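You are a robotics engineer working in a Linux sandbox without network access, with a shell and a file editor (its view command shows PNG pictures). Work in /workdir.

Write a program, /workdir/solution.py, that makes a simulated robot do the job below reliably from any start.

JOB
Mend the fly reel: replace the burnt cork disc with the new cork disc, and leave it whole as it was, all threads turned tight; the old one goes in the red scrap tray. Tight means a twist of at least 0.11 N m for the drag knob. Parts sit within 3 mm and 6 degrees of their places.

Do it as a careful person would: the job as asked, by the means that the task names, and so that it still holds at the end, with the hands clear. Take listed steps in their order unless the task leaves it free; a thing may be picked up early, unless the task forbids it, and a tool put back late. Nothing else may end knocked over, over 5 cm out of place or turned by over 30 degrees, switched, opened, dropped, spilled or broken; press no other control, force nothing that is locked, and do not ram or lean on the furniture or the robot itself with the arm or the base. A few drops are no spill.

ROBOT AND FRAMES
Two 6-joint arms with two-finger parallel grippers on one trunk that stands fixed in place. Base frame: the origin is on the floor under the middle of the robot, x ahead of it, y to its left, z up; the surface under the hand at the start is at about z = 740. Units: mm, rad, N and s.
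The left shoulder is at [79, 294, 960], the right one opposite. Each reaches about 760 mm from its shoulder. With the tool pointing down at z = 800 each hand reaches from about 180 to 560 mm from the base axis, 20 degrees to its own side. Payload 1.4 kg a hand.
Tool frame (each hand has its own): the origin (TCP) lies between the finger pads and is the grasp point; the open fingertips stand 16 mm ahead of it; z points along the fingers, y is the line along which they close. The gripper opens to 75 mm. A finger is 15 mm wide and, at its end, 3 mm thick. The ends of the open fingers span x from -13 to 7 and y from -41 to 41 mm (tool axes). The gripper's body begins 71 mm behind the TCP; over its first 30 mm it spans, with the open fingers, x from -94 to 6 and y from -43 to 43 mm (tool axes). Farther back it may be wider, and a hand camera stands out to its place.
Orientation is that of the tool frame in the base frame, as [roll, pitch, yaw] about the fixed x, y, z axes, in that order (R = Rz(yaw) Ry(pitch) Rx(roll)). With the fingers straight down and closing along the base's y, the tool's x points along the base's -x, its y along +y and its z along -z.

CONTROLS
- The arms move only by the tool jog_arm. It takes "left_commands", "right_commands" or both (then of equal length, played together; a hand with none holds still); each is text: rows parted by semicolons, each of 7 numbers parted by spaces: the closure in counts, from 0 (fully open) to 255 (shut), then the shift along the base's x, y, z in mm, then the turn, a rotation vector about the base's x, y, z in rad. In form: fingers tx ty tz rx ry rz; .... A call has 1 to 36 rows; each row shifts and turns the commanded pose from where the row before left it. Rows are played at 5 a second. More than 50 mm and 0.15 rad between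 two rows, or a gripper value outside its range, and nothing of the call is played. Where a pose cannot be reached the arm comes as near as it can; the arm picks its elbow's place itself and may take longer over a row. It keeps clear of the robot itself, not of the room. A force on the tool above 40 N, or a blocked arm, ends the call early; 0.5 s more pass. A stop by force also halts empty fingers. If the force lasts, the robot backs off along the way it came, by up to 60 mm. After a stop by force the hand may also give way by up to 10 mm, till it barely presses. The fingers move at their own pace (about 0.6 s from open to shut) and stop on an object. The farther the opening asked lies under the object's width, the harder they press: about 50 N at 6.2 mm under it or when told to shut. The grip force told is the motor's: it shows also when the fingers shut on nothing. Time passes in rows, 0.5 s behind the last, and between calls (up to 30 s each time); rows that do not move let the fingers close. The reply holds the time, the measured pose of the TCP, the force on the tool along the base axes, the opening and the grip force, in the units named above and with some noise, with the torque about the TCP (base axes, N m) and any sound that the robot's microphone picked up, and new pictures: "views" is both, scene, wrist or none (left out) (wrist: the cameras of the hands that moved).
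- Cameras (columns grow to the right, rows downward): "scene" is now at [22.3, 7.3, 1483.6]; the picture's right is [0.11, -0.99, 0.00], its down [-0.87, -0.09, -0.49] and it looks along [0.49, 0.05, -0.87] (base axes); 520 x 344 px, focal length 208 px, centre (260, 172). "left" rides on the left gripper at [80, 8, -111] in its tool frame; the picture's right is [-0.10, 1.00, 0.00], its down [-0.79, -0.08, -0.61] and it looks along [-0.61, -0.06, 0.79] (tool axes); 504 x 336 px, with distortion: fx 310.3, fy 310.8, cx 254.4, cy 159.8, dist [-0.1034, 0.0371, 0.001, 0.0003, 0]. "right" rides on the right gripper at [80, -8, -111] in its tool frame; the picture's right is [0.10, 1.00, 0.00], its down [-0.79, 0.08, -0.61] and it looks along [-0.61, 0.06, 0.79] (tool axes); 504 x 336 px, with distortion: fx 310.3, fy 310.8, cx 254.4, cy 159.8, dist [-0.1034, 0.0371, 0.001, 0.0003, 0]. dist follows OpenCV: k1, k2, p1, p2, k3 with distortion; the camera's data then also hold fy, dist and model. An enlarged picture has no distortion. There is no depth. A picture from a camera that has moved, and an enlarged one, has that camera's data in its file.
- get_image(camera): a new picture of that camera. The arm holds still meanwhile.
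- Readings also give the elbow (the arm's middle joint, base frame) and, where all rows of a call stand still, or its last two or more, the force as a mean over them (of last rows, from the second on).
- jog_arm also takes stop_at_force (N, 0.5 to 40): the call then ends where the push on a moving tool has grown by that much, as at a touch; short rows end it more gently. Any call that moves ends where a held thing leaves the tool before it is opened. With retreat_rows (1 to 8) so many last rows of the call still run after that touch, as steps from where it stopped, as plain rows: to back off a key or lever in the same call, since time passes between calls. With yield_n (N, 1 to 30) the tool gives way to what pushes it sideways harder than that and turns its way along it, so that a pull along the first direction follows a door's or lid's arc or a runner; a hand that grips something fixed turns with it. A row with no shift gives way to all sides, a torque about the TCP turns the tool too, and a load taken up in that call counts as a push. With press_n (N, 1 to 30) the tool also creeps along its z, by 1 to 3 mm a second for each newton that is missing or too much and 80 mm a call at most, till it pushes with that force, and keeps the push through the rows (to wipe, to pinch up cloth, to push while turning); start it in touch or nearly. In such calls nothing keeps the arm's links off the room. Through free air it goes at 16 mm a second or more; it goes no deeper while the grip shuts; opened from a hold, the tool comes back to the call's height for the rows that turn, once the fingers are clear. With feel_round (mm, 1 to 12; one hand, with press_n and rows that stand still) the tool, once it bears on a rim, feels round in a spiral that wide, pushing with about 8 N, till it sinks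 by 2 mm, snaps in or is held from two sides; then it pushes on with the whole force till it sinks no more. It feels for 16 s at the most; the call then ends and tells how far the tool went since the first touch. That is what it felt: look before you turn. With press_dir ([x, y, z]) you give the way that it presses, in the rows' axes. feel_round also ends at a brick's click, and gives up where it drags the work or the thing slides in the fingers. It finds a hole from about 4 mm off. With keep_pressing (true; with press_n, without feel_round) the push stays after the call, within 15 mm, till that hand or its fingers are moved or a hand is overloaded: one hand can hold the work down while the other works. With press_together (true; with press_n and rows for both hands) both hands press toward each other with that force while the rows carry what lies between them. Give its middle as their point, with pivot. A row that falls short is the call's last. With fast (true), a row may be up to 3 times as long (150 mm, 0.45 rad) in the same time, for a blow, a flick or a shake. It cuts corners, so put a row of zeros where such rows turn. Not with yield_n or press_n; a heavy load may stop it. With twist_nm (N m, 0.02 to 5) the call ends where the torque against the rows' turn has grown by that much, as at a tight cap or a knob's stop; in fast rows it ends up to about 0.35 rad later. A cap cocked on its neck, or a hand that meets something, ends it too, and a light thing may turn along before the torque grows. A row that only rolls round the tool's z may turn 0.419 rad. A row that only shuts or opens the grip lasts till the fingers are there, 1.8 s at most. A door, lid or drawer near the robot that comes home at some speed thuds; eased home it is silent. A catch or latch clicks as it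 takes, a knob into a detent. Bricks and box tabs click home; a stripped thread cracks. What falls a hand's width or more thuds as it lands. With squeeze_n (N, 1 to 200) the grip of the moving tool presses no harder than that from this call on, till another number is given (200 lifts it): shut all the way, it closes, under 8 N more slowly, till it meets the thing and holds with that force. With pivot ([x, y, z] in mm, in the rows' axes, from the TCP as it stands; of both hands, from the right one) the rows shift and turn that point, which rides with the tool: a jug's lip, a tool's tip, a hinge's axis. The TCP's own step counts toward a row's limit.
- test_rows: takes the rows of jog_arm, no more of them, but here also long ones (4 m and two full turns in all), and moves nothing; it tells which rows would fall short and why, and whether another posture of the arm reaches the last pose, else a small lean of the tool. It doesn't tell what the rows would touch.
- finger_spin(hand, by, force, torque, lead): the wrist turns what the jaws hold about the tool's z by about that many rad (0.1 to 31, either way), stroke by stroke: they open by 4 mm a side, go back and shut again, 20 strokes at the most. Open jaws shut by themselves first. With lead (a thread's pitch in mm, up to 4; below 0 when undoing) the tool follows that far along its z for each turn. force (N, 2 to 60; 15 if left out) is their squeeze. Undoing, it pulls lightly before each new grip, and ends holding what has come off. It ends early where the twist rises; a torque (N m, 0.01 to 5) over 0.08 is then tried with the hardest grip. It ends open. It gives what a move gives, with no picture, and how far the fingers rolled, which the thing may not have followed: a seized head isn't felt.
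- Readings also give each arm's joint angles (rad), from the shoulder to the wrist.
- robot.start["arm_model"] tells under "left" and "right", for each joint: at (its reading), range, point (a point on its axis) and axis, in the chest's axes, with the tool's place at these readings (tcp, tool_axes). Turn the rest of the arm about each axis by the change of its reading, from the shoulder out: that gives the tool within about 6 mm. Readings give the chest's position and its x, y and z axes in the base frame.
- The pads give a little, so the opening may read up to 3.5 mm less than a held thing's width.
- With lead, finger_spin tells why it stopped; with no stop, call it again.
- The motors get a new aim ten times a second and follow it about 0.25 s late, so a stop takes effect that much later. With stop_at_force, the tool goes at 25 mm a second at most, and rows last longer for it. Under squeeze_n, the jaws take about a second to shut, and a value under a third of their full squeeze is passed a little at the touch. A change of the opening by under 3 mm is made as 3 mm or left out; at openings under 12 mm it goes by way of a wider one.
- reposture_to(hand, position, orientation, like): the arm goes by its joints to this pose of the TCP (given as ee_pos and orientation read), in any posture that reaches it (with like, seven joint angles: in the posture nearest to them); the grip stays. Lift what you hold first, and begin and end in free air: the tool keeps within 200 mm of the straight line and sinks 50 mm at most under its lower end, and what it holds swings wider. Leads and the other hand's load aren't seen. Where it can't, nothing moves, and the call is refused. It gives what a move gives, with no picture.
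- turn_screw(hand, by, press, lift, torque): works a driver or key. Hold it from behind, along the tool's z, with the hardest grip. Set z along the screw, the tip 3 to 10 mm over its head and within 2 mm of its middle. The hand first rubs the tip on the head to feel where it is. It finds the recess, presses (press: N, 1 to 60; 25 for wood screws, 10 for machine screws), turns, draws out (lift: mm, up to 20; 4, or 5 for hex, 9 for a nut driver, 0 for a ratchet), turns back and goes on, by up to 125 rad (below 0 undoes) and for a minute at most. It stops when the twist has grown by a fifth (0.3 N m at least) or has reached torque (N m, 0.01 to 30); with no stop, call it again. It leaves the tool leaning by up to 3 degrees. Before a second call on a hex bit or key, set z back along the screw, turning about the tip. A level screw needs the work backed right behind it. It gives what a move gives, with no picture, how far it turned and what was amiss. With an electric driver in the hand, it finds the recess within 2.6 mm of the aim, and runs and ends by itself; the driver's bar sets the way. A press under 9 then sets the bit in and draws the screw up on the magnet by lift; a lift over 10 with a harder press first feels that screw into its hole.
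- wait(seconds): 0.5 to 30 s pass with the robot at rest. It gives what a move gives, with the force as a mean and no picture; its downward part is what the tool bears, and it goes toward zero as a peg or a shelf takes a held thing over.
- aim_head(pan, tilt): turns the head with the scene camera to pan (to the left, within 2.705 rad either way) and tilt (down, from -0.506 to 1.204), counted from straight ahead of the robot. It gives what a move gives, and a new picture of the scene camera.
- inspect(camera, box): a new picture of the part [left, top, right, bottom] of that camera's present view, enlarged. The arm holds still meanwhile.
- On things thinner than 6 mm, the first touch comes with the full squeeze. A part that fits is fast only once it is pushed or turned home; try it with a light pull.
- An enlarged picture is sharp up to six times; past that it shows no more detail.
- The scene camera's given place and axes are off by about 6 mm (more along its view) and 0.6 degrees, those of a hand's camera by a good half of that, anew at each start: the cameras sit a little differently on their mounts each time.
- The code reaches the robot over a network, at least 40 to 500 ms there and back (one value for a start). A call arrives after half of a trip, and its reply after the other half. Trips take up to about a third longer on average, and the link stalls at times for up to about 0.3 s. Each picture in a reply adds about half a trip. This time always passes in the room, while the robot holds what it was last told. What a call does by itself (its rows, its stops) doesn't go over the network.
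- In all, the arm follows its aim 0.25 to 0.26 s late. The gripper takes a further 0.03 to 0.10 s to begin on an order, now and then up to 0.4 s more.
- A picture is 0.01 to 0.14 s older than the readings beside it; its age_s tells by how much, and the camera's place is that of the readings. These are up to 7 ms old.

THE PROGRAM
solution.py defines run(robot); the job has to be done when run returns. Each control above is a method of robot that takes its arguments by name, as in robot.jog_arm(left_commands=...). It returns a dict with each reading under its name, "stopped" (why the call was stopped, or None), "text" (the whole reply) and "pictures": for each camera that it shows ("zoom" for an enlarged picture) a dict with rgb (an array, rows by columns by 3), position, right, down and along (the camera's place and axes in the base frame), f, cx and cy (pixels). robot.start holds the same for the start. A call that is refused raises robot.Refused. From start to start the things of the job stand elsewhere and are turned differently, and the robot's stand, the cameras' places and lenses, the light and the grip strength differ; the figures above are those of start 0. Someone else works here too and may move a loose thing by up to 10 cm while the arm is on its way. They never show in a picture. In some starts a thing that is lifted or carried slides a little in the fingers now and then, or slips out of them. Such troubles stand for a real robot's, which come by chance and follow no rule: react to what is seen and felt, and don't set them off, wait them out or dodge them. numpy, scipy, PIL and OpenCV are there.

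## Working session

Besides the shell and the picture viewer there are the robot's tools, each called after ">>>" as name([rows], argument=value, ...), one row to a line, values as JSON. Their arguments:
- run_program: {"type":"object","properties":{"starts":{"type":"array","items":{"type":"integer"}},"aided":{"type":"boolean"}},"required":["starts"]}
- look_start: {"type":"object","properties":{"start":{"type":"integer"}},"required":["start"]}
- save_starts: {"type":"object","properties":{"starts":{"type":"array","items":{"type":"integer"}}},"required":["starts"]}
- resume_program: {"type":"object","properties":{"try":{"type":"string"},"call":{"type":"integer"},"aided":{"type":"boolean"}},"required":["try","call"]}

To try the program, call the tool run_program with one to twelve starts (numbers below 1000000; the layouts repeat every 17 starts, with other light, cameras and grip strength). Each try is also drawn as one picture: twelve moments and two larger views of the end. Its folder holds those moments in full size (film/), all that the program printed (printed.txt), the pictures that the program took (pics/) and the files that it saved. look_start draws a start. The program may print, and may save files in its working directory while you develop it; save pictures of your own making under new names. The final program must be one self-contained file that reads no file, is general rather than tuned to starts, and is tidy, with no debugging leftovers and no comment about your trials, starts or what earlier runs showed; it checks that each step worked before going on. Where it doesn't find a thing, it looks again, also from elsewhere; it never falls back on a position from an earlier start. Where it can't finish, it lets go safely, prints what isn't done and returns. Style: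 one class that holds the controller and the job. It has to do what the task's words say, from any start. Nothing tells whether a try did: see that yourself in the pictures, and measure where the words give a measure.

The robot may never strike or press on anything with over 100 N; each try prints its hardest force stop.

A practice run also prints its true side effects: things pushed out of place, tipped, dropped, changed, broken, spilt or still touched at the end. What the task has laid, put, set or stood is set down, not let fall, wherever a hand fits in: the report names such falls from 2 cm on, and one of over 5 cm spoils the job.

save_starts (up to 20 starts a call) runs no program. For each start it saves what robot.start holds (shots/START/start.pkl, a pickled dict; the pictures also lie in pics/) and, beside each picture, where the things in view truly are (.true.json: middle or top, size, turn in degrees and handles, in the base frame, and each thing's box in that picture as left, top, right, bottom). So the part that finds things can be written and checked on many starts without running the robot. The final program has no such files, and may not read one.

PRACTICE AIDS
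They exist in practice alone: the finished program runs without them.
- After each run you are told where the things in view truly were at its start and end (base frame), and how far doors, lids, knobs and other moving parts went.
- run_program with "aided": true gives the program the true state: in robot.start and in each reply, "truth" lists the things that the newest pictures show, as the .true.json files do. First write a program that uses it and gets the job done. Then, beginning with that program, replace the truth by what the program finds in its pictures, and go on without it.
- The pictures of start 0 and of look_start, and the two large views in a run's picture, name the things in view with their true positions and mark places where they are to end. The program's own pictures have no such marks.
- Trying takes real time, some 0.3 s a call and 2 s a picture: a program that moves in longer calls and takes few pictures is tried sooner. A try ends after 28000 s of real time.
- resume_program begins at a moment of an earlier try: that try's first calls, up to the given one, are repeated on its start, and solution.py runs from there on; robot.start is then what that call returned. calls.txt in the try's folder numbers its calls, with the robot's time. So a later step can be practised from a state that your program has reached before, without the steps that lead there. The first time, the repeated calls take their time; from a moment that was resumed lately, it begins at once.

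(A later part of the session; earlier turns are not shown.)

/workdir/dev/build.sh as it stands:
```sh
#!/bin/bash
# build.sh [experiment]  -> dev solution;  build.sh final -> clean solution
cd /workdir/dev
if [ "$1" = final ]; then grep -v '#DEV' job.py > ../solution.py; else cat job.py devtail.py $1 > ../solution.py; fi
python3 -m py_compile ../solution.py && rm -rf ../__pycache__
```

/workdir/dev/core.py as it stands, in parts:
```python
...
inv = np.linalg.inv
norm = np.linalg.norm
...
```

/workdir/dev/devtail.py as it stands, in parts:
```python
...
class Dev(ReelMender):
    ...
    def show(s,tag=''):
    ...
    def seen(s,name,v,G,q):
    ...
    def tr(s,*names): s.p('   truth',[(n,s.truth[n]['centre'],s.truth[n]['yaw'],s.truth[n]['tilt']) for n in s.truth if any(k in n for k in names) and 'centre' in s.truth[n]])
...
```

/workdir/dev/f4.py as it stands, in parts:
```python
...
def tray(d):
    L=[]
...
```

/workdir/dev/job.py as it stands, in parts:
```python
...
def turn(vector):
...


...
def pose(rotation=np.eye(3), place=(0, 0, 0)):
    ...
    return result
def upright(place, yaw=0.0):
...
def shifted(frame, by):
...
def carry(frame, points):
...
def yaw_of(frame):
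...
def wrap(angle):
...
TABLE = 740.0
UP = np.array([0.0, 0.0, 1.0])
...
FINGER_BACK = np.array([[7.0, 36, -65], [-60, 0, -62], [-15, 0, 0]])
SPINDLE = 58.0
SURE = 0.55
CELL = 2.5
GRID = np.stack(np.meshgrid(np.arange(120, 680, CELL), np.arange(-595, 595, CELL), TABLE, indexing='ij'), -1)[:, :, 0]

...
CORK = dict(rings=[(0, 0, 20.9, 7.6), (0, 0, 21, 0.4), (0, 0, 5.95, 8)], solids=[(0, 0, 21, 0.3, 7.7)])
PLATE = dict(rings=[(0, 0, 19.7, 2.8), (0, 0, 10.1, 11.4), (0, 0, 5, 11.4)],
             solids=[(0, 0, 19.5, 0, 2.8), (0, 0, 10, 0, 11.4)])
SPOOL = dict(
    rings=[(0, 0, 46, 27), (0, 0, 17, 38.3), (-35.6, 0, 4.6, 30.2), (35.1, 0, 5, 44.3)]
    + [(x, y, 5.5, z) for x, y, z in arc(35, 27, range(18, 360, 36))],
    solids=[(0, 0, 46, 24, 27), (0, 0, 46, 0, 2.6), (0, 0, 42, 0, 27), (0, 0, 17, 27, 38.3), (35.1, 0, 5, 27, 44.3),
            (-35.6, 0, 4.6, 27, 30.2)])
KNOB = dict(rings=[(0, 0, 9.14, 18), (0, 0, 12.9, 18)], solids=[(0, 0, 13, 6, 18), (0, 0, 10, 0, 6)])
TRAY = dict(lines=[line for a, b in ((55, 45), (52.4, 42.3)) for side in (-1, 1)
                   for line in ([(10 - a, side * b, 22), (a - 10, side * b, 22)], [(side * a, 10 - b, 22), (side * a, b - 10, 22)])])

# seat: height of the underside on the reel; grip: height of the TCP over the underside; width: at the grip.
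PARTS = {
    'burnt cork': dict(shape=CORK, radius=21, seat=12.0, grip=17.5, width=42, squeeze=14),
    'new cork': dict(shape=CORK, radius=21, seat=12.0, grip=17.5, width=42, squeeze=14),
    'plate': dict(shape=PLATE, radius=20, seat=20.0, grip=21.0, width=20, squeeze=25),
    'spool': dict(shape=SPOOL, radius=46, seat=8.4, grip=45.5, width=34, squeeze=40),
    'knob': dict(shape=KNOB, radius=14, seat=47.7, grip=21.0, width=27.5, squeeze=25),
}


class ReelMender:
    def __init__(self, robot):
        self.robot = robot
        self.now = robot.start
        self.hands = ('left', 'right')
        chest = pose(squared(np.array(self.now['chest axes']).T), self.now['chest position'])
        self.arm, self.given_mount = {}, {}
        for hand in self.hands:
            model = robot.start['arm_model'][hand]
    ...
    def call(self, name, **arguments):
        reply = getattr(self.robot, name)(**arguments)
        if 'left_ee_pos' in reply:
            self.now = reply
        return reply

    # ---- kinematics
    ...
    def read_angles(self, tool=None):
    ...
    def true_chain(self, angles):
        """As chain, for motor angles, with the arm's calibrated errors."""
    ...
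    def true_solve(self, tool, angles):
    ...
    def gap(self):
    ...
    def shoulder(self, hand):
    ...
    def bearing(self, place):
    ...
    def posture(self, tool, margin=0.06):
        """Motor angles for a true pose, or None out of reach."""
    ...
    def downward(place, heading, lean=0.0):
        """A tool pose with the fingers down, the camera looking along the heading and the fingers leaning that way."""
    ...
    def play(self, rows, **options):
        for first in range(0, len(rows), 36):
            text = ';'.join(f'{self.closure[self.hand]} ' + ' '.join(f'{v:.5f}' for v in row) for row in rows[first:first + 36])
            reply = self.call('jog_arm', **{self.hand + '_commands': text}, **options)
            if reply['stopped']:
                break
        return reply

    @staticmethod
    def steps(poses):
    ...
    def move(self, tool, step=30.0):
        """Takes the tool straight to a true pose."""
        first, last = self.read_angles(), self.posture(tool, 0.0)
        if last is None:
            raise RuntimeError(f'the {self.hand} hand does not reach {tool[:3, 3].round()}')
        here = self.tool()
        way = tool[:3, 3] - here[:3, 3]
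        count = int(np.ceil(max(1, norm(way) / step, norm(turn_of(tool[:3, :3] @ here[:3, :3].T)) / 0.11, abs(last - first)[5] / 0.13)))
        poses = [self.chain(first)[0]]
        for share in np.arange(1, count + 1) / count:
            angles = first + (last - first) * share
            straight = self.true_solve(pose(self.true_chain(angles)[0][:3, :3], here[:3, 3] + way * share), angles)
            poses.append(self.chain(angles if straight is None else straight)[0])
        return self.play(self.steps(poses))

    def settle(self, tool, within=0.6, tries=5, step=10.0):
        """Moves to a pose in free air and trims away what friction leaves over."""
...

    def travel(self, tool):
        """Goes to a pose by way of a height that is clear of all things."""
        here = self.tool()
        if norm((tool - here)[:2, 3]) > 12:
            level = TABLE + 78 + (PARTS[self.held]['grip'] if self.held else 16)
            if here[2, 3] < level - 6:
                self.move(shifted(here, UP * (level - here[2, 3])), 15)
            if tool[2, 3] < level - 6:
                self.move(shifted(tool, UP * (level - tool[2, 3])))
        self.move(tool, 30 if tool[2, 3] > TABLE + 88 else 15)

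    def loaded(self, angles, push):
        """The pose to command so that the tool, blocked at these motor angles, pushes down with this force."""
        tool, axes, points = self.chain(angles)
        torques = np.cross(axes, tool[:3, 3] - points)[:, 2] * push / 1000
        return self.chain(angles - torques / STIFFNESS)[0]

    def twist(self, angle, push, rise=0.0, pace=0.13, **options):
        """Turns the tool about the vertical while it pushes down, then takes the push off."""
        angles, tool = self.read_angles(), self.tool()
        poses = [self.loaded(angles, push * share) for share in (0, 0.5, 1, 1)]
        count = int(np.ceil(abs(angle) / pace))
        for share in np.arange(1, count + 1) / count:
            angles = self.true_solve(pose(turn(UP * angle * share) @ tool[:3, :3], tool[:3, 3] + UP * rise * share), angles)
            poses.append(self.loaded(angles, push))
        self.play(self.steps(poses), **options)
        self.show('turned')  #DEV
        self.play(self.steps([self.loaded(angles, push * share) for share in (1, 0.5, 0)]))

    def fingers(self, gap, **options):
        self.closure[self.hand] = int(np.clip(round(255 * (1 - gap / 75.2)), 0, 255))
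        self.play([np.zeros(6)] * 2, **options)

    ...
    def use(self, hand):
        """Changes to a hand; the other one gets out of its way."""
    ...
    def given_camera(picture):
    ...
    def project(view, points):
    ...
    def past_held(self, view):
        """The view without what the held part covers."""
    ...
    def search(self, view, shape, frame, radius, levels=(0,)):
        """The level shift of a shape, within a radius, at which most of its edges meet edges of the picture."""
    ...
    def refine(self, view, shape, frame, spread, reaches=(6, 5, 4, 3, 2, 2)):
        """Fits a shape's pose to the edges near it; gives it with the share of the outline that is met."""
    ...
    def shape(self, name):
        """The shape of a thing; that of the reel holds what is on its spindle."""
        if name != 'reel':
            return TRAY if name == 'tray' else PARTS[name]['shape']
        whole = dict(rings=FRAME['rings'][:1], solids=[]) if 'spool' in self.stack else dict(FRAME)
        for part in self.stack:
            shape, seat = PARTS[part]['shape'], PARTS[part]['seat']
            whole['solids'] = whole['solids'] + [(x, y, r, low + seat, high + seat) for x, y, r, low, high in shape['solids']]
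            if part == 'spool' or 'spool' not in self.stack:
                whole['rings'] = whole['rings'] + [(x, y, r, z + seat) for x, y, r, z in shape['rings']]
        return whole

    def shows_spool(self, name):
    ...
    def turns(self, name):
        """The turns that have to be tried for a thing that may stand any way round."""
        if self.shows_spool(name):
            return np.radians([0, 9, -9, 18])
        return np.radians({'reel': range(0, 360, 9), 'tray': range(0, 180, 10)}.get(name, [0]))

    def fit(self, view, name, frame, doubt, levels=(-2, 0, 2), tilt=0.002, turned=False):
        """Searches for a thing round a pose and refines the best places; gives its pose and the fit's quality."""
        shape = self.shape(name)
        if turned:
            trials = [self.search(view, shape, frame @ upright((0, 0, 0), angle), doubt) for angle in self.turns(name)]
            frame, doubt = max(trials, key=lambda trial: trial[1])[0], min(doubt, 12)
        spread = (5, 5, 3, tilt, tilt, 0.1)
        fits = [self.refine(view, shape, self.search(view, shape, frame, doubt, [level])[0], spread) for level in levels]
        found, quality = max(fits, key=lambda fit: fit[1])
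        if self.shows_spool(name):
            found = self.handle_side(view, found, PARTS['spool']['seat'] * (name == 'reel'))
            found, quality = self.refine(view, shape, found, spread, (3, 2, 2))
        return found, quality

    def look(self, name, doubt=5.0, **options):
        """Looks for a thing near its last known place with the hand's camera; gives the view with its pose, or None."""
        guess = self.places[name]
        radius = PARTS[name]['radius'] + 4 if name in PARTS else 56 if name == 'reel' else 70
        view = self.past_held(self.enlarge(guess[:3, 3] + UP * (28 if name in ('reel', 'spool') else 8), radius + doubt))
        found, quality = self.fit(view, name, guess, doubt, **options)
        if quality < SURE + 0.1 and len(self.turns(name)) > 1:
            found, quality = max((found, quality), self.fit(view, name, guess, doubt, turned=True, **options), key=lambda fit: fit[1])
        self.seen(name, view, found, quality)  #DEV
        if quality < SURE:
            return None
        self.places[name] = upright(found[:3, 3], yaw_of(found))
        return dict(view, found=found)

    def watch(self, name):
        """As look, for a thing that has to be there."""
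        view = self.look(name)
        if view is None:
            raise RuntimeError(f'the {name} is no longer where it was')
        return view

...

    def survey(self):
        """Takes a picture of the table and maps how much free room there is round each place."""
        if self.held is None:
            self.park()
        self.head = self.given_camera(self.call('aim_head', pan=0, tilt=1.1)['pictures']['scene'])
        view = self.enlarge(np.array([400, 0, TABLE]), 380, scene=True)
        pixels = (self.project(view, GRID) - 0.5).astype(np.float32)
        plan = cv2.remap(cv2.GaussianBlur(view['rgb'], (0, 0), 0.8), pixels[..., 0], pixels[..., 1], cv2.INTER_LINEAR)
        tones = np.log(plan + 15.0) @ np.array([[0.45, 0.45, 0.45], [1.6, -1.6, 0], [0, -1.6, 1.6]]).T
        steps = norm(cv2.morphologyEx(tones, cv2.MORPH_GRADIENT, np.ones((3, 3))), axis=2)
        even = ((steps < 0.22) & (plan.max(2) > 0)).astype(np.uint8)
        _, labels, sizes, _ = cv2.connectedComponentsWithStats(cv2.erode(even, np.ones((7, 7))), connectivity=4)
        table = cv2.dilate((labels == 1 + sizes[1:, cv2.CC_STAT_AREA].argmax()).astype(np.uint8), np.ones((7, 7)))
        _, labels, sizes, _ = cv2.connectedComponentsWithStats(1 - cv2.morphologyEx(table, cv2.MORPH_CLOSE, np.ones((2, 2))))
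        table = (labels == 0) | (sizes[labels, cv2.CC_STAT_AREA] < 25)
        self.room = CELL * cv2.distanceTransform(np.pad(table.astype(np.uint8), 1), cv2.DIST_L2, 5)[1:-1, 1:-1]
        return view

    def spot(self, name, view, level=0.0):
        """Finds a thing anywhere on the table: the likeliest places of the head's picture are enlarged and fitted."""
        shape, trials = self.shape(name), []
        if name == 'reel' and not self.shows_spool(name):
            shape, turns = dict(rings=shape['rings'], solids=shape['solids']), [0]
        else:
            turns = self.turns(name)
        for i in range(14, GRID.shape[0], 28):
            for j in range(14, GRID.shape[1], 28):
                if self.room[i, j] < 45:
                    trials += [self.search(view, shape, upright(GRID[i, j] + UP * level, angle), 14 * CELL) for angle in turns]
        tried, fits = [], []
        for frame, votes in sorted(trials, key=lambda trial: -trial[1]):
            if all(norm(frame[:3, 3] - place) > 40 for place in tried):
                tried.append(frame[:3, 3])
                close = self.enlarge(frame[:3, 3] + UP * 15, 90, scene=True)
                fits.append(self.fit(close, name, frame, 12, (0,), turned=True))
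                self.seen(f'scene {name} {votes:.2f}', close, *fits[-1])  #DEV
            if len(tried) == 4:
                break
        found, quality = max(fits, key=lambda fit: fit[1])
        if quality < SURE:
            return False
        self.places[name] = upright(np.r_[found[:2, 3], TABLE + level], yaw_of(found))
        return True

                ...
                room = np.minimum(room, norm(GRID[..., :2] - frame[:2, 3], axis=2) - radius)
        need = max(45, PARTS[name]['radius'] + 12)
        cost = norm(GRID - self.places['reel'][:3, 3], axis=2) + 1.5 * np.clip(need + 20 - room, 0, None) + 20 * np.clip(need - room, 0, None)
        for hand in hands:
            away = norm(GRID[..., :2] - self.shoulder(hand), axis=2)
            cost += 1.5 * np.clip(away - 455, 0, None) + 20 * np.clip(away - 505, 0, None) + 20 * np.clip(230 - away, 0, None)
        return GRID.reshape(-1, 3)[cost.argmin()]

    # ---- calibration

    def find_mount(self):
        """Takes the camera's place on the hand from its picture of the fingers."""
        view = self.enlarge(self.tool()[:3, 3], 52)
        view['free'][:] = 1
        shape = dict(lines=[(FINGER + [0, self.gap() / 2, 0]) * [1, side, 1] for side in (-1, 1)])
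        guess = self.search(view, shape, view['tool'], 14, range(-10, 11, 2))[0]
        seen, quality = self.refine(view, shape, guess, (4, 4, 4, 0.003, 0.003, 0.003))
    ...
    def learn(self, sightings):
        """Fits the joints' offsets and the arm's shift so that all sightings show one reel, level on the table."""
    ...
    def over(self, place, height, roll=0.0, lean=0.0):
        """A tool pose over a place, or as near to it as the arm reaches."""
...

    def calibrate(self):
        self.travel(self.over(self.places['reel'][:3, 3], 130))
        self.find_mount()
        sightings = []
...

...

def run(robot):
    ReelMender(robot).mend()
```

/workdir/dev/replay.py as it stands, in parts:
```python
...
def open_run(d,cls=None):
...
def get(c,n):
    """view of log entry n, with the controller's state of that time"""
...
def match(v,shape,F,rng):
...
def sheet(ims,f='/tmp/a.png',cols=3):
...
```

View /tmp/a.png

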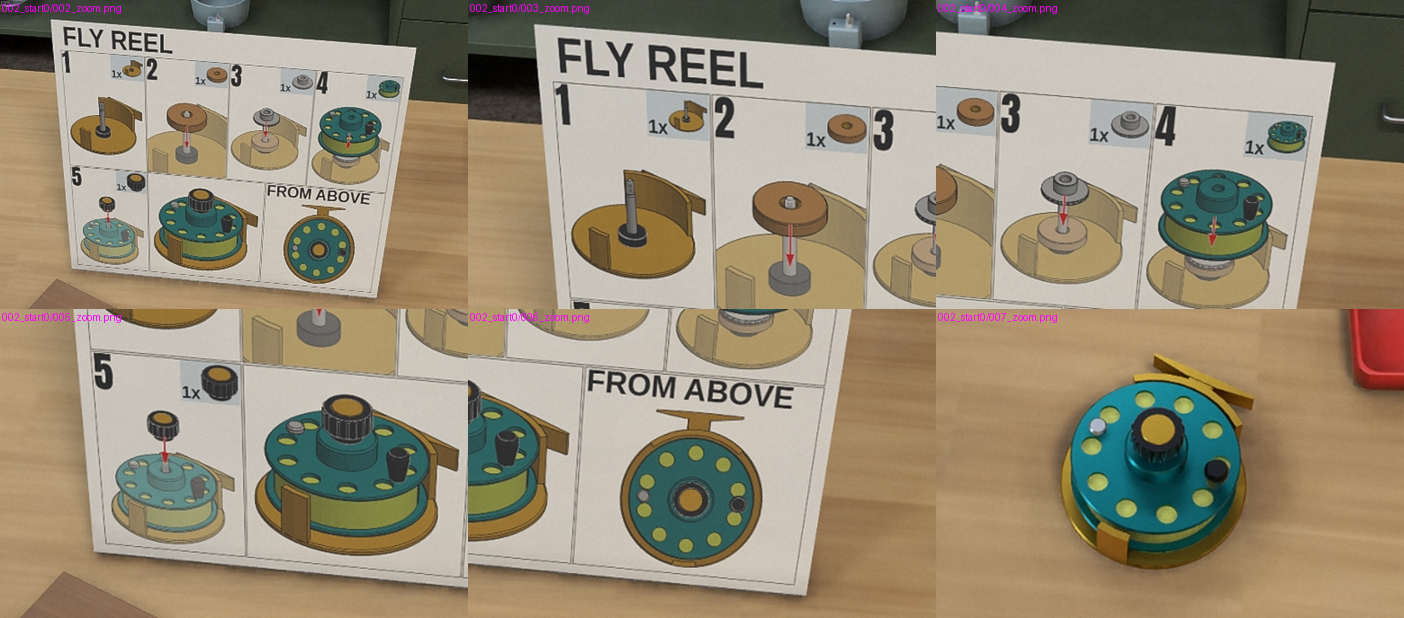

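```bash
cd /workdir && cp dev/job.py dev/job_v0.py && python3 - <<'EOF'
import re
s=open('dev/job.py').read()
def rep(a,b,n=1):
    global s
    assert s.count(a)>=1,a
    s=s.replace(a,b) if n==0 else s.replace(a,b,n)
def section(start,end,new):
    global s
    i=s.index(start); j=s.index(end,i); s=s[:i]+new+s[j:]

section("TRAY = dict(lines","# seat: height",'\n')
section("PARTS = {","class ReelMender",'''PARTS = {
    'burnt cork': dict(shape=CORK, seat=12.0, grip=16.0, width=42, squeeze=16),
    'new cork': dict(shape=CORK, seat=12.0, grip=16.0, width=42, squeeze=16),
    'plate': dict(shape=PLATE, seat=20.0, grip=20.0, width=20, squeeze=30),
    'spool': dict(shape=SPOOL, seat=8.4, grip=44.5, width=34, squeeze=40),
    'knob': dict(shape=KNOB, seat=47.7, grip=20.5, width=27.5, squeeze=30),
}
RADIUS = {'burnt cork': 21, 'new cork': 21, 'plate': 20, 'spool': 46, 'knob': 14, 'reel': 56, 'tray': 66}


''')
rep("SURE = 0.55\n","TRAY_FLOOR = 4.0\nREACH = 505.0\nSURE = 0.55\n")
rep('''        reply = getattr(self.robot, name)(**arguments)
''','''        try:
            reply = getattr(self.robot, name)(**arguments)
        except self.robot.Refused as refusal:
            raise RuntimeError(f'{name} was refused: {refusal}') from None
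''')
rep('''            reply = self.call('jog_arm', **{self.hand + '_commands': text}, **options)
            if reply['stopped']:
                break
        return reply
''','''            stopped = self.call('jog_arm', **{self.hand + '_commands': text}, **options)['stopped']
            if stopped or self.lost():
                raise RuntimeError(stopped or f'the {self.held} has slipped out of the fingers')

    def lost(self):
        return self.held is not None and self.gap() < 2
''')
rep("        return self.play(self.steps(poses))\n","        self.play(self.steps(poses))\n")
section("    def travel(self, tool):","    def loaded(",'''    def cruise(self):
        """The height of the TCP at which the fingers and their load are clear of all things."""
        return SPINDLE + 12 + (self.hold[2, 3] if self.held else 24)

    def lift(self, height, step=15.0):
        """Takes the tool straight up until it is at least this high over the table."""
        start = self.tool()
        for _ in range(4):
            if self.tool()[2, 3] > TABLE + height - 4:
                break
            self.move(shifted(start, UP * (TABLE + height - start[2, 3])), step)

    def travel(self, tool):
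        """Goes to a pose by way of a height that is clear of all things."""
        if norm((tool - self.tool())[:2, 3]) > 12:
            self.lift(self.cruise())
            if tool[2, 3] < TABLE + self.cruise() - 4:
                self.move(shifted(tool, UP * (TABLE + self.cruise() - tool[2, 3])), 20 if self.held else 30)
        self.move(tool, 30 if tool[2, 3] > TABLE + 88 and not self.held else 15)

''')
section("    def twist(self","    def fingers(",'''    def twist(self, angle, push, rise=0.0, pace=0.13):
        """Turns the tool about the vertical while it pushes down; gives the torque that it then meets."""
        angles, tool = self.read_angles(), self.tool()
        poses = [self.loaded(angles, push * share) for share in (0, 0.5, 1, 1)]
        count = int(np.ceil(abs(angle) / pace))
        for share in np.arange(1, count + 1) / count:
            angles = self.true_solve(pose(turn(UP * angle * share) @ tool[:3, :3], tool[:3, 3] + UP * rise * share), angles)
            if angles is None:
                raise RuntimeError(f'the {self.hand} hand does not reach the end of its turn')
            poses.append(self.loaded(angles, push))
        self.play(self.steps(poses + poses[-1:] * 3))
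        torque = self.now[self.hand + '_torque'][2]
        self.show('turned')  #DEV
        self.play(self.steps([self.loaded(angles, push * share) for share in (1, 0.5, 0)]))
        return torque

''')
rep('''        here = self.tool()
        if here[2, 3] < TABLE + 110:
            self.move(shifted(here, UP * (TABLE + 120 - here[2, 3])), 15)
''','''        self.lift(120)
''')
rep("            return TRAY if name == 'tray' else PARTS[name]['shape']\n","            return PARTS[name]['shape']\n")
rep("        return np.radians({'reel': range(0, 360, 9), 'tray': range(0, 180, 10)}.get(name, [0]))\n","        return np.radians(range(0, 360, 9) if name == 'reel' else [0])\n")
rep('''        shape = self.shape(name)
        if turned:
''','''        if name == 'tray':
            return self.red_tray(view)
        shape = self.shape(name)
        if turned:
''')
rep('''            found, quality = self.refine(view, shape, found, spread, (3, 2, 2))
        return found, quality
''','''            found, quality = self.refine(view, shape, found, spread, (3, 2, 2))
        return found, quality

    def plan(self, view, level=0.0):
        """A picture as if seen from straight above, for things at this height; black where it shows nothing."""
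        pixels = (self.project(view, GRID + UP * level) - 0.5).astype(np.float32)
        picture = cv2.GaussianBlur(view['rgb'], (0, 0), 0.8) * view['free'][..., None]
        return cv2.remap(picture, pixels[..., 0], pixels[..., 1], cv2.INTER_LINEAR)

    def red_tray(self, view):
        """The pose at which a red patch matches the tray's outline best, and the match's quality."""
        red, green, blue = self.plan(view, 16).astype(np.float32).transpose(2, 0, 1) + 5
        patch = ((red > 1.6 * green) & (blue > 0.75 * green)).astype(np.float32)
        x, y = np.mgrid[-34:35, -34:35] * CELL
        matches = []
        for angle in np.radians(range(0, 180, 6)):
            out = np.maximum(abs(x * np.cos(angle) + y * np.sin(angle)) - 55, abs(y * np.cos(angle) - x * np.sin(angle)) - 45)
            votes = cv2.filter2D(patch, -1, ((out < 0) - 1.0 * ((out > 2) & (out < 12))) / (out < 0).sum(), borderType=cv2.BORDER_CONSTANT)
            matches.append((upright(GRID.reshape(-1, 3)[votes.argmax()], angle), float(votes.max())))
        return max(matches, key=lambda match: match[1])
''')
rep('''        radius = PARTS[name]['radius'] + 4 if name in PARTS else 56 if name == 'reel' else 70
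        view = self.past_held(self.enlarge(guess[:3, 3] + UP * (28 if name in ('reel', 'spool') else 8), radius + doubt))
''','''        view = self.past_held(self.enlarge(guess[:3, 3] + UP * (28 if name in ('reel', 'spool') else 8), RADIUS[name] + 3 + doubt))
''')
section("    def survey(self):","        tones = ",'''    def survey(self):
        """Takes a picture of the table and maps how much free room there is round each place."""
        self.head = self.given_camera(self.call('aim_head', pan=0, tilt=1.1)['pictures']['scene'])
        view = self.enlarge(np.array([400, 0, TABLE]), 380, scene=True)
        plan = self.plan(view)
''')
rep("[[0.45, 0.45, 0.45],","[[0.58, 0.58, 0.58],")
section("    def spot(self","    # ---- calibration",'''    def candidates(self, name, view, level):
        """The places at which the head's picture of the table looks most like a thing."""
        if name == 'tray':
            return [self.red_tray(view)[0]]
        shape, turns, trials = self.shape(name), self.turns(name), []
        if name == 'reel' and not self.shows_spool(name):
            shape, turns = dict(rings=shape['rings'], solids=shape['solids']), [0]
        for i in range(14, GRID.shape[0], 28):
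            for j in range(14, GRID.shape[1], 28):
                if self.room[i, j] < 45:
                    trials += [self.search(view, shape, upright(GRID[i, j] + UP * level, angle), 14 * CELL) for angle in turns]
        taken = [frame for other, frame in self.places.items() if other in PARTS and other != name and other not in self.stack]
        best = []
        for frame, _ in sorted(trials, key=lambda trial: -trial[1]):
            if all(norm((frame - other)[:2, 3]) > 30 for other in best + taken):
                best.append(frame)
        return best[:4]

    def spot(self, name, view, level=0.0):
        """Finds a thing anywhere on the table: the likeliest places of the head's picture are enlarged and fitted."""
        best = SURE
        for frame in self.candidates(name, view, level):
            close = self.enlarge(frame[:3, 3] + UP * 15, RADIUS[name] + 40, scene=True)
            found, quality = self.fit(close, name, frame, 12, (0,), turned=True)
            self.seen(f'scene {name}', close, found, quality)  #DEV
            if quality > best:
                best, self.places[name] = quality, upright(np.r_[found[:2, 3], TABLE + level], yaw_of(found))
        return best > SURE

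    def away(self, hand, place):
        return norm(place[..., :2] - self.shoulder(hand), axis=-1)

    def free_place(self, name, hands):
        """A free place for a part, near the reel and within reach of these hands."""
        room = self.room
        for other, frame in self.places.items():
            if other != name and other not in self.stack:
                room = np.minimum(room, norm(GRID[..., :2] - frame[:2, 3], axis=2) - RADIUS[other] - 4)
        need = max(45, RADIUS[name] + 12)
        cost = norm(GRID - self.places['reel'][:3, 3], axis=2) + 1.5 * np.clip(need + 20 - room, 0, None) + 20 * np.clip(need - room, 0, None)
        for hand in hands:
            away = self.away(hand, GRID)
            cost += 0.3 * away + 1.5 * np.clip(away - 455, 0, None) + 20 * np.clip(abs(away - 365) - 135, 0, None)
        self.p('   free place', name, GRID.reshape(-1, 3)[cost.argmin()], room.ravel()[cost.argmin()])  #DEV
        return GRID.reshape(-1, 3)[cost.argmin()]

''')
section("    def calibrate(self):","def run(robot)",'''    def calibrate(self, hand):
        """Learns an arm's errors from several views of the reel, and ties its frame to the one in use."""
        self.use(hand)
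        known, sightings = self.places['reel'], []
        self.travel(self.over(known[:3, 3], 130))
        self.find_mount()
        for height, roll, lean in ((130, 0, 0), (100, 1.2, 0), (100, -1.2, 0), (100, 0, 0.3), (95, 0, 0)):
            self.travel(self.over(self.places['reel'][:3, 3], height, roll, lean))
            view = self.watch('reel', 15 if sightings else 35, levels=(-8, -4, 0, 4, 8), tilt=0.05)
            sightings.append((view['angles'], inv(view['tool']) @ view['found']))
            found = self.learn(sightings)
            self.places['reel'] = upright(found[:3, 3], yaw_of(found))
        scatter = max(norm((self.true_chain(angles)[0] @ seen - found)[:3, 3]) for angles, seen in sightings)
        self.p('   cal', round(scatter, 2), found[:3, 3], np.degrees(self.offsets[hand]), self.shift[hand], (known - found)[:2, 3])  #DEV
        if scatter > 4:
            raise RuntimeError(f'the {hand} camera\\'s views of the reel do not agree')
        if norm((known - found)[:2, 3]) < 30:
            self.shift[hand] = self.shift[hand] + (known - found)[:3, 3] * [1, 1, 0]
            self.places['reel'][:2, 3] = known[:2, 3]

    # ---- handling parts

    def stance(self, place, wish=None):
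        """The heading nearest to the wished one with which the arm works at a place."""
        out = self.bearing(place)
        roll = 0.0 if wish is None else np.clip(wrap(wish - out), -1.7, 1.7)
        for other in sorted([roll, *np.linspace(-1.5, 1.5, 7)], key=lambda other: abs(other - roll)):
            tools = [self.downward(np.r_[place[:2], TABLE + height], out + other) for height in (15, 125)]
            if all(self.posture(tool) is not None for tool in tools):
                return out + other
        raise RuntimeError(f'the {self.hand} hand does not reach {place.round()}')

    def find(self, name):
        """Goes over a thing and makes sure of its place; looks from higher up if it has been moved."""
        for wide in (False, True):
            if wide:
                self.travel(self.over(self.places[name][:3, 3], 190))
                self.watch(name, 115, levels=(-6, 0, 6))
            self.travel(self.over(self.places[name][:3, 3], self.cruise()))
            if self.look(name, 25):
                return
        raise RuntimeError(f'the {name} is not to be seen')

    def lying(self, name):
        """The last known pose of a part, on the reel or off it."""
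        if name not in self.stack:
            return self.places[name]
        return shifted(self.places['reel'], UP * (PARTS[name]['seat'] + (self.rise if name == 'knob' else 0)))

    def close_in(self, name, heading, clears=(20, 0)):
        """Brings the open fingers round a part, with a look before each step."""
        for clear in clears:
            for _ in range(4):
                aim = self.downward(self.lying(name)[:3, 3] + UP * (PARTS[name]['grip'] + clear), heading)
                self.travel(aim)
                self.settle(aim)
                view = self.watch('reel' if name in self.stack else name)
                if norm((self.lying(name) - view['tool'])[:2, 3]) < 1.3:
                    break
        return view

    def grip(self, name, squeeze):
        self.fingers(0, squeeze_n=squeeze)
        self.show('gripped')  #DEV
        if abs(self.gap() + 1 - PARTS[name]['width']) > 4:
            raise RuntimeError(f'the fingers have missed the {name}')

    def check_hold(self):
        """Measures how the held part sits in the fingers."""
        view = self.enlarge(carry(self.tool() @ self.hold, UP * PARTS[self.held]['grip'] / 2), RADIUS[self.held] + 12)
        found, quality = self.fit(view, self.held, view['tool'] @ self.hold, 6, (-9, -6, -3, 0, 2), tilt=0.004)
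        self.seen('held ' + self.held, view, found, quality)  #DEV
        if quality < SURE:
            raise RuntimeError(f'the {self.held} does not sit straight in the fingers')
        self.hold = inv(view['tool']) @ found

    def pick(self, name):
        self.p('PICK', name, self.hand)  #DEV
        self.fingers(PARTS[name]['width'] + 13)
        self.find('reel' if name in self.stack else name)
        frame = self.lying(name)
        wish = self.bearing(frame[:3, 3])
        if name == 'spool':
            askew = wrap(2 * (wish - yaw_of(frame))) / 2
            wish += np.clip(askew, -0.6, 0.6) - askew
        self.close_in(name, self.stance(frame[:3, 3], wish))
        self.grip(name, PARTS[name]['squeeze'])
        tool = self.tool()
        self.held, self.hold = name, inv(tool) @ self.lying(name)
        self.hold[1, 3] = 0
        if name in self.stack:
            self.stack.remove(name)
        for level in np.linspace(tool[2, 3], TABLE + self.cruise(), 4)[1:]:
            self.move(shifted(tool, UP * (level - tool[2, 3])), 5)
        self.check_hold()
        self.tr(name, 'frame')  #DEV

    def holding(self, place, heading):
        """The tool pose that has the held part level at a place."""
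        tool = inv(self.hold)
        return upright(place, heading - self.heading(tool)) @ tool

    def let_go(self):
        """Presses the held part home, opens the fingers and draws them up."""
        angles, name = self.read_angles(), self.held
        self.play(self.steps([self.loaded(angles, push) for push in (0, 0.7, 1.4, 2, 2.5, 2.5)]))
        self.show('pressed')  #DEV
        frame = self.tool() @ self.hold
        self.play(self.steps([self.loaded(angles, push) for push in (2.5, 1.5, 1)]))
        self.held, self.places[name] = None, upright(frame[:3, 3], yaw_of(frame))
        self.fingers(PARTS[name]['width'] + 8)
        self.move(shifted(self.tool(), UP * 25), 8)

    def lay(self, place):
        name = self.held
        self.p('LAY', name, place)  #DEV
        heading = self.stance(place, self.heading(self.tool()))
        self.travel(self.holding(place + UP * 26, heading))
        self.check_hold()
        self.settle(self.holding(place + UP * 3, heading), 1.5, 2, 6)
        self.let_go()
        self.watch(name)
        self.tr(name)  #DEV

    def scrap(self):
        """Lays the held part in the middle of the tray."""
        self.find('tray')
        self.tr('scrap tray')  #DEV
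        self.lay(self.places['tray'][:3, 3] + UP * TRAY_FLOOR)

    def line_up(self, heading):
        """Brings the held part over the spindle, by pictures that show both."""
        for _ in range(6):
            aim = self.holding(self.places['reel'][:3, 3] + UP * (SPINDLE + 5), heading)
            self.travel(aim)
            self.settle(aim, 0.5)
            self.watch('reel')
            self.check_hold()
            miss = (self.tool() @ self.hold - self.places['reel'])[:2, 3]
            self.p('   miss', miss)  #DEV
            if norm(miss) < 0.7:
                return
        if norm(miss) > 1.5:
            raise RuntimeError(f'the {self.held} does not come to rest over the spindle')

    def put_on(self):
        """Slides the held part down the spindle, turned as it was on the frame."""
        name = self.held
        self.p('PUT ON', name)  #DEV
        self.find('reel')
        reel = self.places['reel']
        heading = self.stance(reel[:3, 3], self.heading(reel @ inv(self.hold)) if name in ('plate', 'spool') else None)
        self.line_up(heading)
        seat = PARTS[name]['seat'] + (self.rise if name == 'knob' else 0)
        for height in np.linspace(SPINDLE + 5, seat + 2, int((SPINDLE + 3 - seat) / 7) + 2)[1:]:
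            for _ in range(3):
                self.move(self.holding(self.places['reel'][:3, 3] + UP * height, heading), 2.5)
                lag = (self.tool() @ self.hold - self.places['reel'])[2, 3] - height
                self.show(f'down {height:.0f} {(self.tool() @ self.hold - self.places["reel"])[:3, 3]}')  #DEV
                if lag < 3:
                    break
            else:
                raise RuntimeError(f'the {name} does not slide down the spindle')
        self.let_go()
        self.stack.append(name)
        self.p('   rise', self.rise_of(name, self.watch('reel'))); self.tr(name, 'frame')  #DEV

    # ---- the knob

    def rise_of(self, name, view):
        """How far a part on the spindle stands over its seat, or None if it isn't there."""
        part, reel = PARTS[name], view['found']
        fits = [self.refine(view, part['shape'], shifted(reel, reel[:3, 2] * (part['seat'] + rise)), (0.03, 0.03, 3, 1e-4, 1e-4, 1e-4))
                for rise in (0, 3, 6, 9)]
        found, quality = max(fits, key=lambda fit: fit[1])
        self.p('   rise of', name, round((inv(reel) @ found)[2, 3] - part['seat'], 2), round(quality, 2))  #DEV
        return (inv(reel) @ found)[2, 3] - part['seat'] if quality > SURE - 0.1 else None

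    def reach_knob(self, roll, clears=(0,)):
        """Brings the open fingers round the knob and measures how far it is undone."""
        self.fingers(38)
        rise = self.rise_of('knob', self.close_in('knob', self.bearing(self.places['reel'][:3, 3]) + roll, clears))
        self.tr('knob', 'frame', 'spool')  #DEV
        if rise is None:
            raise RuntimeError('the knob is not to be seen on the spindle')
        self.rise = float(np.clip((self.rise + rise) / 2 if abs(rise - self.rise) < 1 else rise, 0, THREAD))

    def stroke(self, angle, push=10.0, pace=0.13):
        """Turns the knob by one stroke of the wrist; the push holds the reel still on the table."""
        self.grip('knob', 200)
        rise = np.clip(self.rise + angle / (2 * np.pi), 0, THREAD)
        torque = self.twist(angle, push, rise - self.rise, pace)
        self.rise = rise
        self.fingers(38)
        return torque

    def unscrew(self):
        self.use(self.nearest('reel'))
        self.find('reel')
        spare = 3
        for count in range(24):
            self.reach_knob(-STROKE / 2, (0,) if count else (20, 0))
            spare -= self.rise > THREAD - 0.8
            self.stroke(STROKE)
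            if not spare:
                return
        raise RuntimeError('the knob does not come undone')

    def tighten(self):
        """Runs the knob down, then turns it in short strokes until the reel turns along against the table's grip."""
        self.use(self.nearest('reel'))
        self.find('reel')
        for count in range(24):
            angle = min(STROKE, 2 * np.pi * (self.rise - 0.4))
            if angle < 1:
                break
            self.reach_knob(angle / 2, (0,) if count else (20, 0))
            self.stroke(-angle)
        self.reach_knob(0.25)
        for _ in range(30):
            before = yaw_of(self.places['reel'])
            torque = self.stroke(-0.4, 18, 0.06)
            self.reach_knob(0.25)
            turned = wrap(before - yaw_of(self.places['reel']))
            self.p('   TIGHT', round(np.degrees(turned), 1), torque, round(self.rise, 2))  #DEV
            if turned > 0.2 and self.rise < 1:
                return
        raise RuntimeError('the knob does not get tight')

    # ---- the job

    def nearest(self, *names):
        """The hand that has the least far to reach for all of these things."""
        return min(self.hands, key=lambda hand: max(self.away(hand, self.lying(name)[:3, 3]) for name in names))

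    def fetch(self, name, goal):
        """Takes a part into a hand that reaches the goal, if need be by way of a place that both hands reach."""
        if self.held == name:
            return
        hand = self.nearest(name, goal)
        if max(self.away(hand, self.lying(thing)[:3, 3]) for thing in (name, goal)) > REACH and self.nearest(name) != self.nearest(goal):
            self.use(self.nearest(name))
            self.pick(name)
            self.lay(self.free_place(name, self.hands))
            hand = self.nearest(goal)
        self.use(hand)
        self.pick(name)

    def take_off(self, name):
        if name in self.stack or self.held == name:
            self.fetch(name, 'reel')
            self.lay(self.free_place(name, [self.hand]))

    def throw_out(self, name):
        self.fetch(name, 'tray')
        self.scrap()

    def fit_on(self, name):
        if name not in self.stack:
            self.fetch(name, 'reel')
            self.put_on()

    def find_things(self):
        for hand in self.hands:
            self.use(hand)
        self.park()
        view = self.survey()
        for name, level in (('reel', 0), ('new cork', 16), ('tray', 0)):
            if not self.spot(name, view, level):
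                raise RuntimeError(f'the {name} is not to be seen')

    def recover(self):
        name = self.held
        if self.lost():
            self.held = None
            self.places[name] = upright(np.r_[self.tool()[:2, 3], TABLE])
            self.fingers(PARTS[name]['width'] + 13)
        elif name is None:
            self.fingers(min(self.gap() + 12, 75))
        self.lift(self.cruise())
        if self.held:
            return
        self.park()
        view = self.survey()
        self.tr('')  #DEV
        self.spot('reel', view)
        if name:
            self.find('reel')
            if self.rise_of(name, self.watch('reel')) is not None:
                self.stack.append(name)
            else:
                self.park()
                self.spot(name, view)

    def attempt(self, step, *arguments):
        for tries_left in (3, 2, 1, 0):
            try:
                return step(*arguments)
            except RuntimeError as trouble:
                self.p('TROUBLE', trouble)  #DEV
                if not tries_left:
                    raise
            self.recover()

    def mend(self):
        self.attempt(self.find_things)
        for hand in sorted(self.hands, key=lambda hand: hand == self.nearest('reel')):
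            self.attempt(self.calibrate, hand)
        self.attempt(self.unscrew)
        for name in ('knob', 'spool', 'plate'):
            self.attempt(self.take_off, name)
        self.attempt(self.throw_out, 'burnt cork')
        for name in ('new cork', 'plate', 'spool', 'knob'):
            self.attempt(self.fit_on, name)
        self.attempt(self.tighten)
        self.park()
        self.p('DONE')  #DEV


''')
rep('''    def watch(self, name):
        """As look, for a thing that has to be there."""
        view = self.look(name)
''','''    def watch(self, name, doubt=5.0, **options):
        """As look, for a thing that has to be there."""
        view = self.look(name, doubt, **options)
''')
rep("SPINDLE = 58.0\n","SPINDLE = 58.0\nTHREAD = 6.0\nSTROKE = 3.4\n")
open('dev/job.py','w').write(s)
EOF
cat > dev/s4.py <<'EOF'
from replay import *
import time
class Off(ReelMender):
    def park(s): pass
    def call(s,*a,**k): return {'pictures':s.log[3][3]['pictures']}
    def enlarge(s,place,radius,scene=False):
        if radius>300: return s.V[4]
        best=min((8,9,10),key=lambda n:norm(s.project(s.V[n],place)[0]-[260,172])); 
        if norm(s.project(s.V[best],place)[0]-[260,172])>100: best=5 if place[1]>0 else 6
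        return s.V[best]
ims=[]
for i in range(12):
    c=open_run(f'012_start{i}',Off); c.V={n:get(c,m) for n,m in((4,4),(5,5),(6,6),(8,7),(9,8),(10,9))}; v=c.survey(); R=[]
    for name,t,l in(('reel','reel spool',0),('new cork','new cork disc',16),('tray','scrap tray',0)):
        L=[]; c.seen=lambda n,v,G,q:L.append(f'{q:.2f}'); t0=time.time(); ok=c.spot(name,v,l); T=c.truth[t]; P=c.places.get(name,np.eye(4))
        R+=[ok,L[:2],(P[:2,3]-T['centre'][:2]).round()]
    print(i,*R,round(np.degrees(wrap(2*(yaw_of(P)-np.radians(T['yaw']))))/2))
    o=c.plan(v); o[c.room==0]=o[c.room==0]//2+np.array([0,0,120],np.uint8)
    w=c.nearest('reel')
    for n,hs in(('knob',[w]),('spool',[w]),('plate',[w]),('burnt cork',c.hands)):
        p=c.free_place(n,hs); c.stack.remove(n); c.places[n]=upright(p); cv2.circle(o,(int((p[1]+595)/CELL),int((p[0]-120)/CELL)),int(RADIUS[n]/CELL),(255,0,255) if n[0]!='b' else(255,255,255),1)
    ims.append(cv2.resize(o[::-1,::-1],None,fx=1.0,fy=1.0))
sheet(ims)
EOF
cd dev && python3 s4.py
```

```text
0 True ['0.96', '0.47'] [ 2. 11.] True ['0.91', '0.62'] [ 7. 14.] True ['0.96'] [ 6. 10.] 0
1 True ['0.88', '0.37'] [ 3. -4.] True ['0.41', '0.75'] [-1. -7.] True ['0.98'] [ 2. -2.] 1
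2 True ['0.95', '0.38'] [-3.  3.] True ['0.78', '0.36'] [-7. -2.] True ['0.94'] [-5.  6.] 1
3 True ['0.95', '0.47'] [-4. -4.] True ['0.86', '0.48'] [1. 1.] True ['0.95'] [ 4. -7.] -2
4 True ['0.91', '0.30'] [-5.  6.] True ['0.84', '0.44'] [-3.  7.] True ['0.96'] [-6.  6.] -3
5 True ['0.89', '0.50'] [6. 2.] True ['0.83', '0.44'] [5. 3.] True ['0.93'] [12. -0.] -3
6 True ['0.89', '0.30'] [10.  1.] True ['0.83', '0.38'] [ 8. -1.] True ['0.97'] [8. 2.] 2
7 True ['0.82', '0.51'] [ -6. -11.] True ['0.89', '0.30'] [  1. -11.] True ['0.98'] [ -6. -10.] -2
8 True ['0.86', '0.22'] [1. 5.] True ['0.83', '0.24'] [ 8. 11.] True ['0.95'] [8. 1.] 2
9 True ['0.94', '0.40'] [1. 4.] True ['0.97', '0.50'] [5. 8.] True ['0.96'] [7. 1.] -1
10 True ['0.88', '0.35'] [1. 7.] True ['0.95', '0.42'] [3. 8.] True ['0.97'] [4. 6.] 3
11 True ['0.93', '0.31'] [9. 0.] True ['0.79', '0.24'] [12.  1.] True ['0.95'] [ 7. -1.] 1
```

View /tmp/a.png

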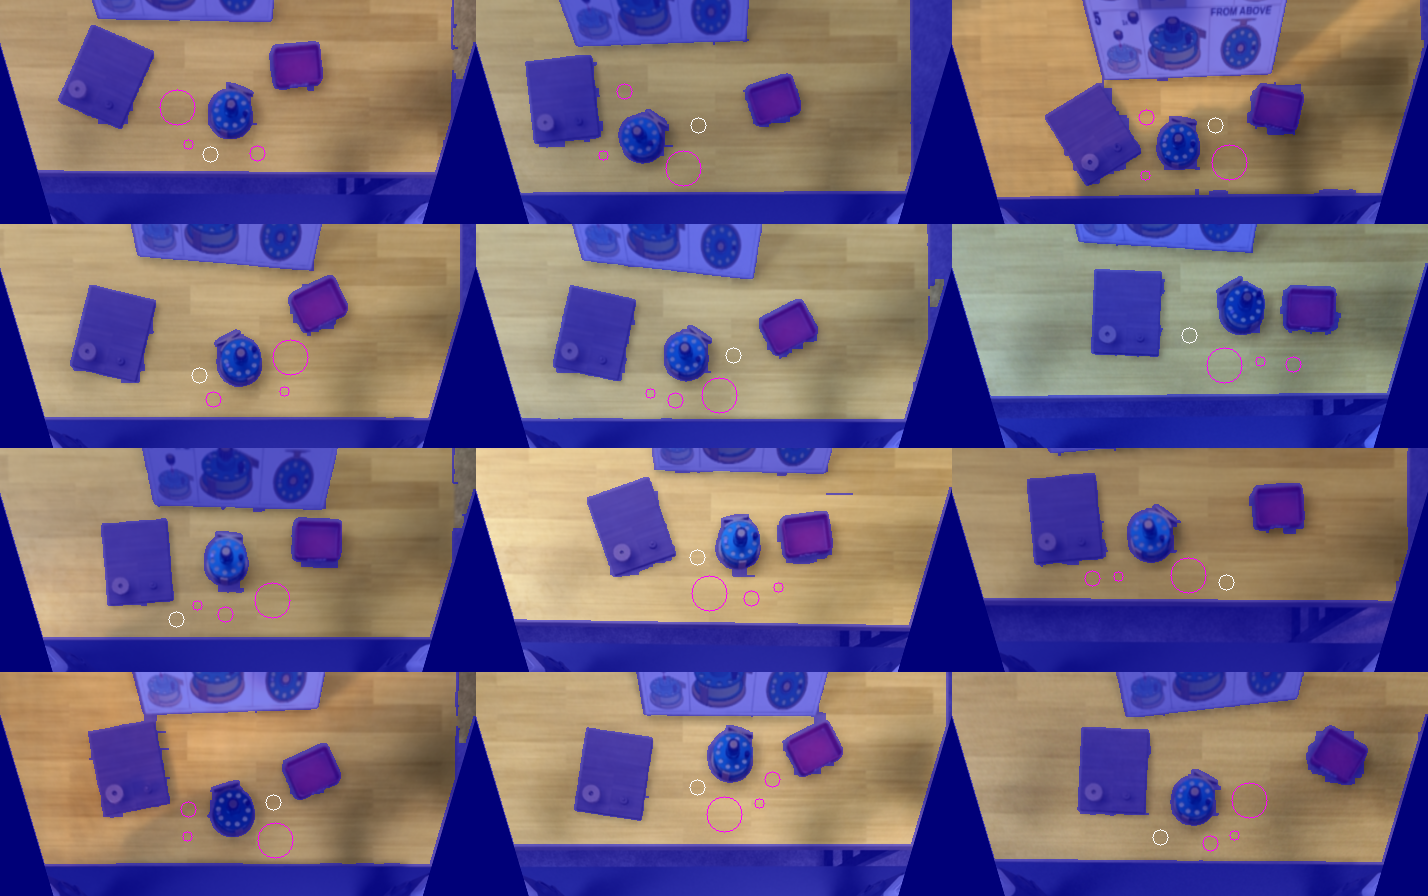

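```bash
cd /workdir && dev/build.sh
```

```text
(no output)
```

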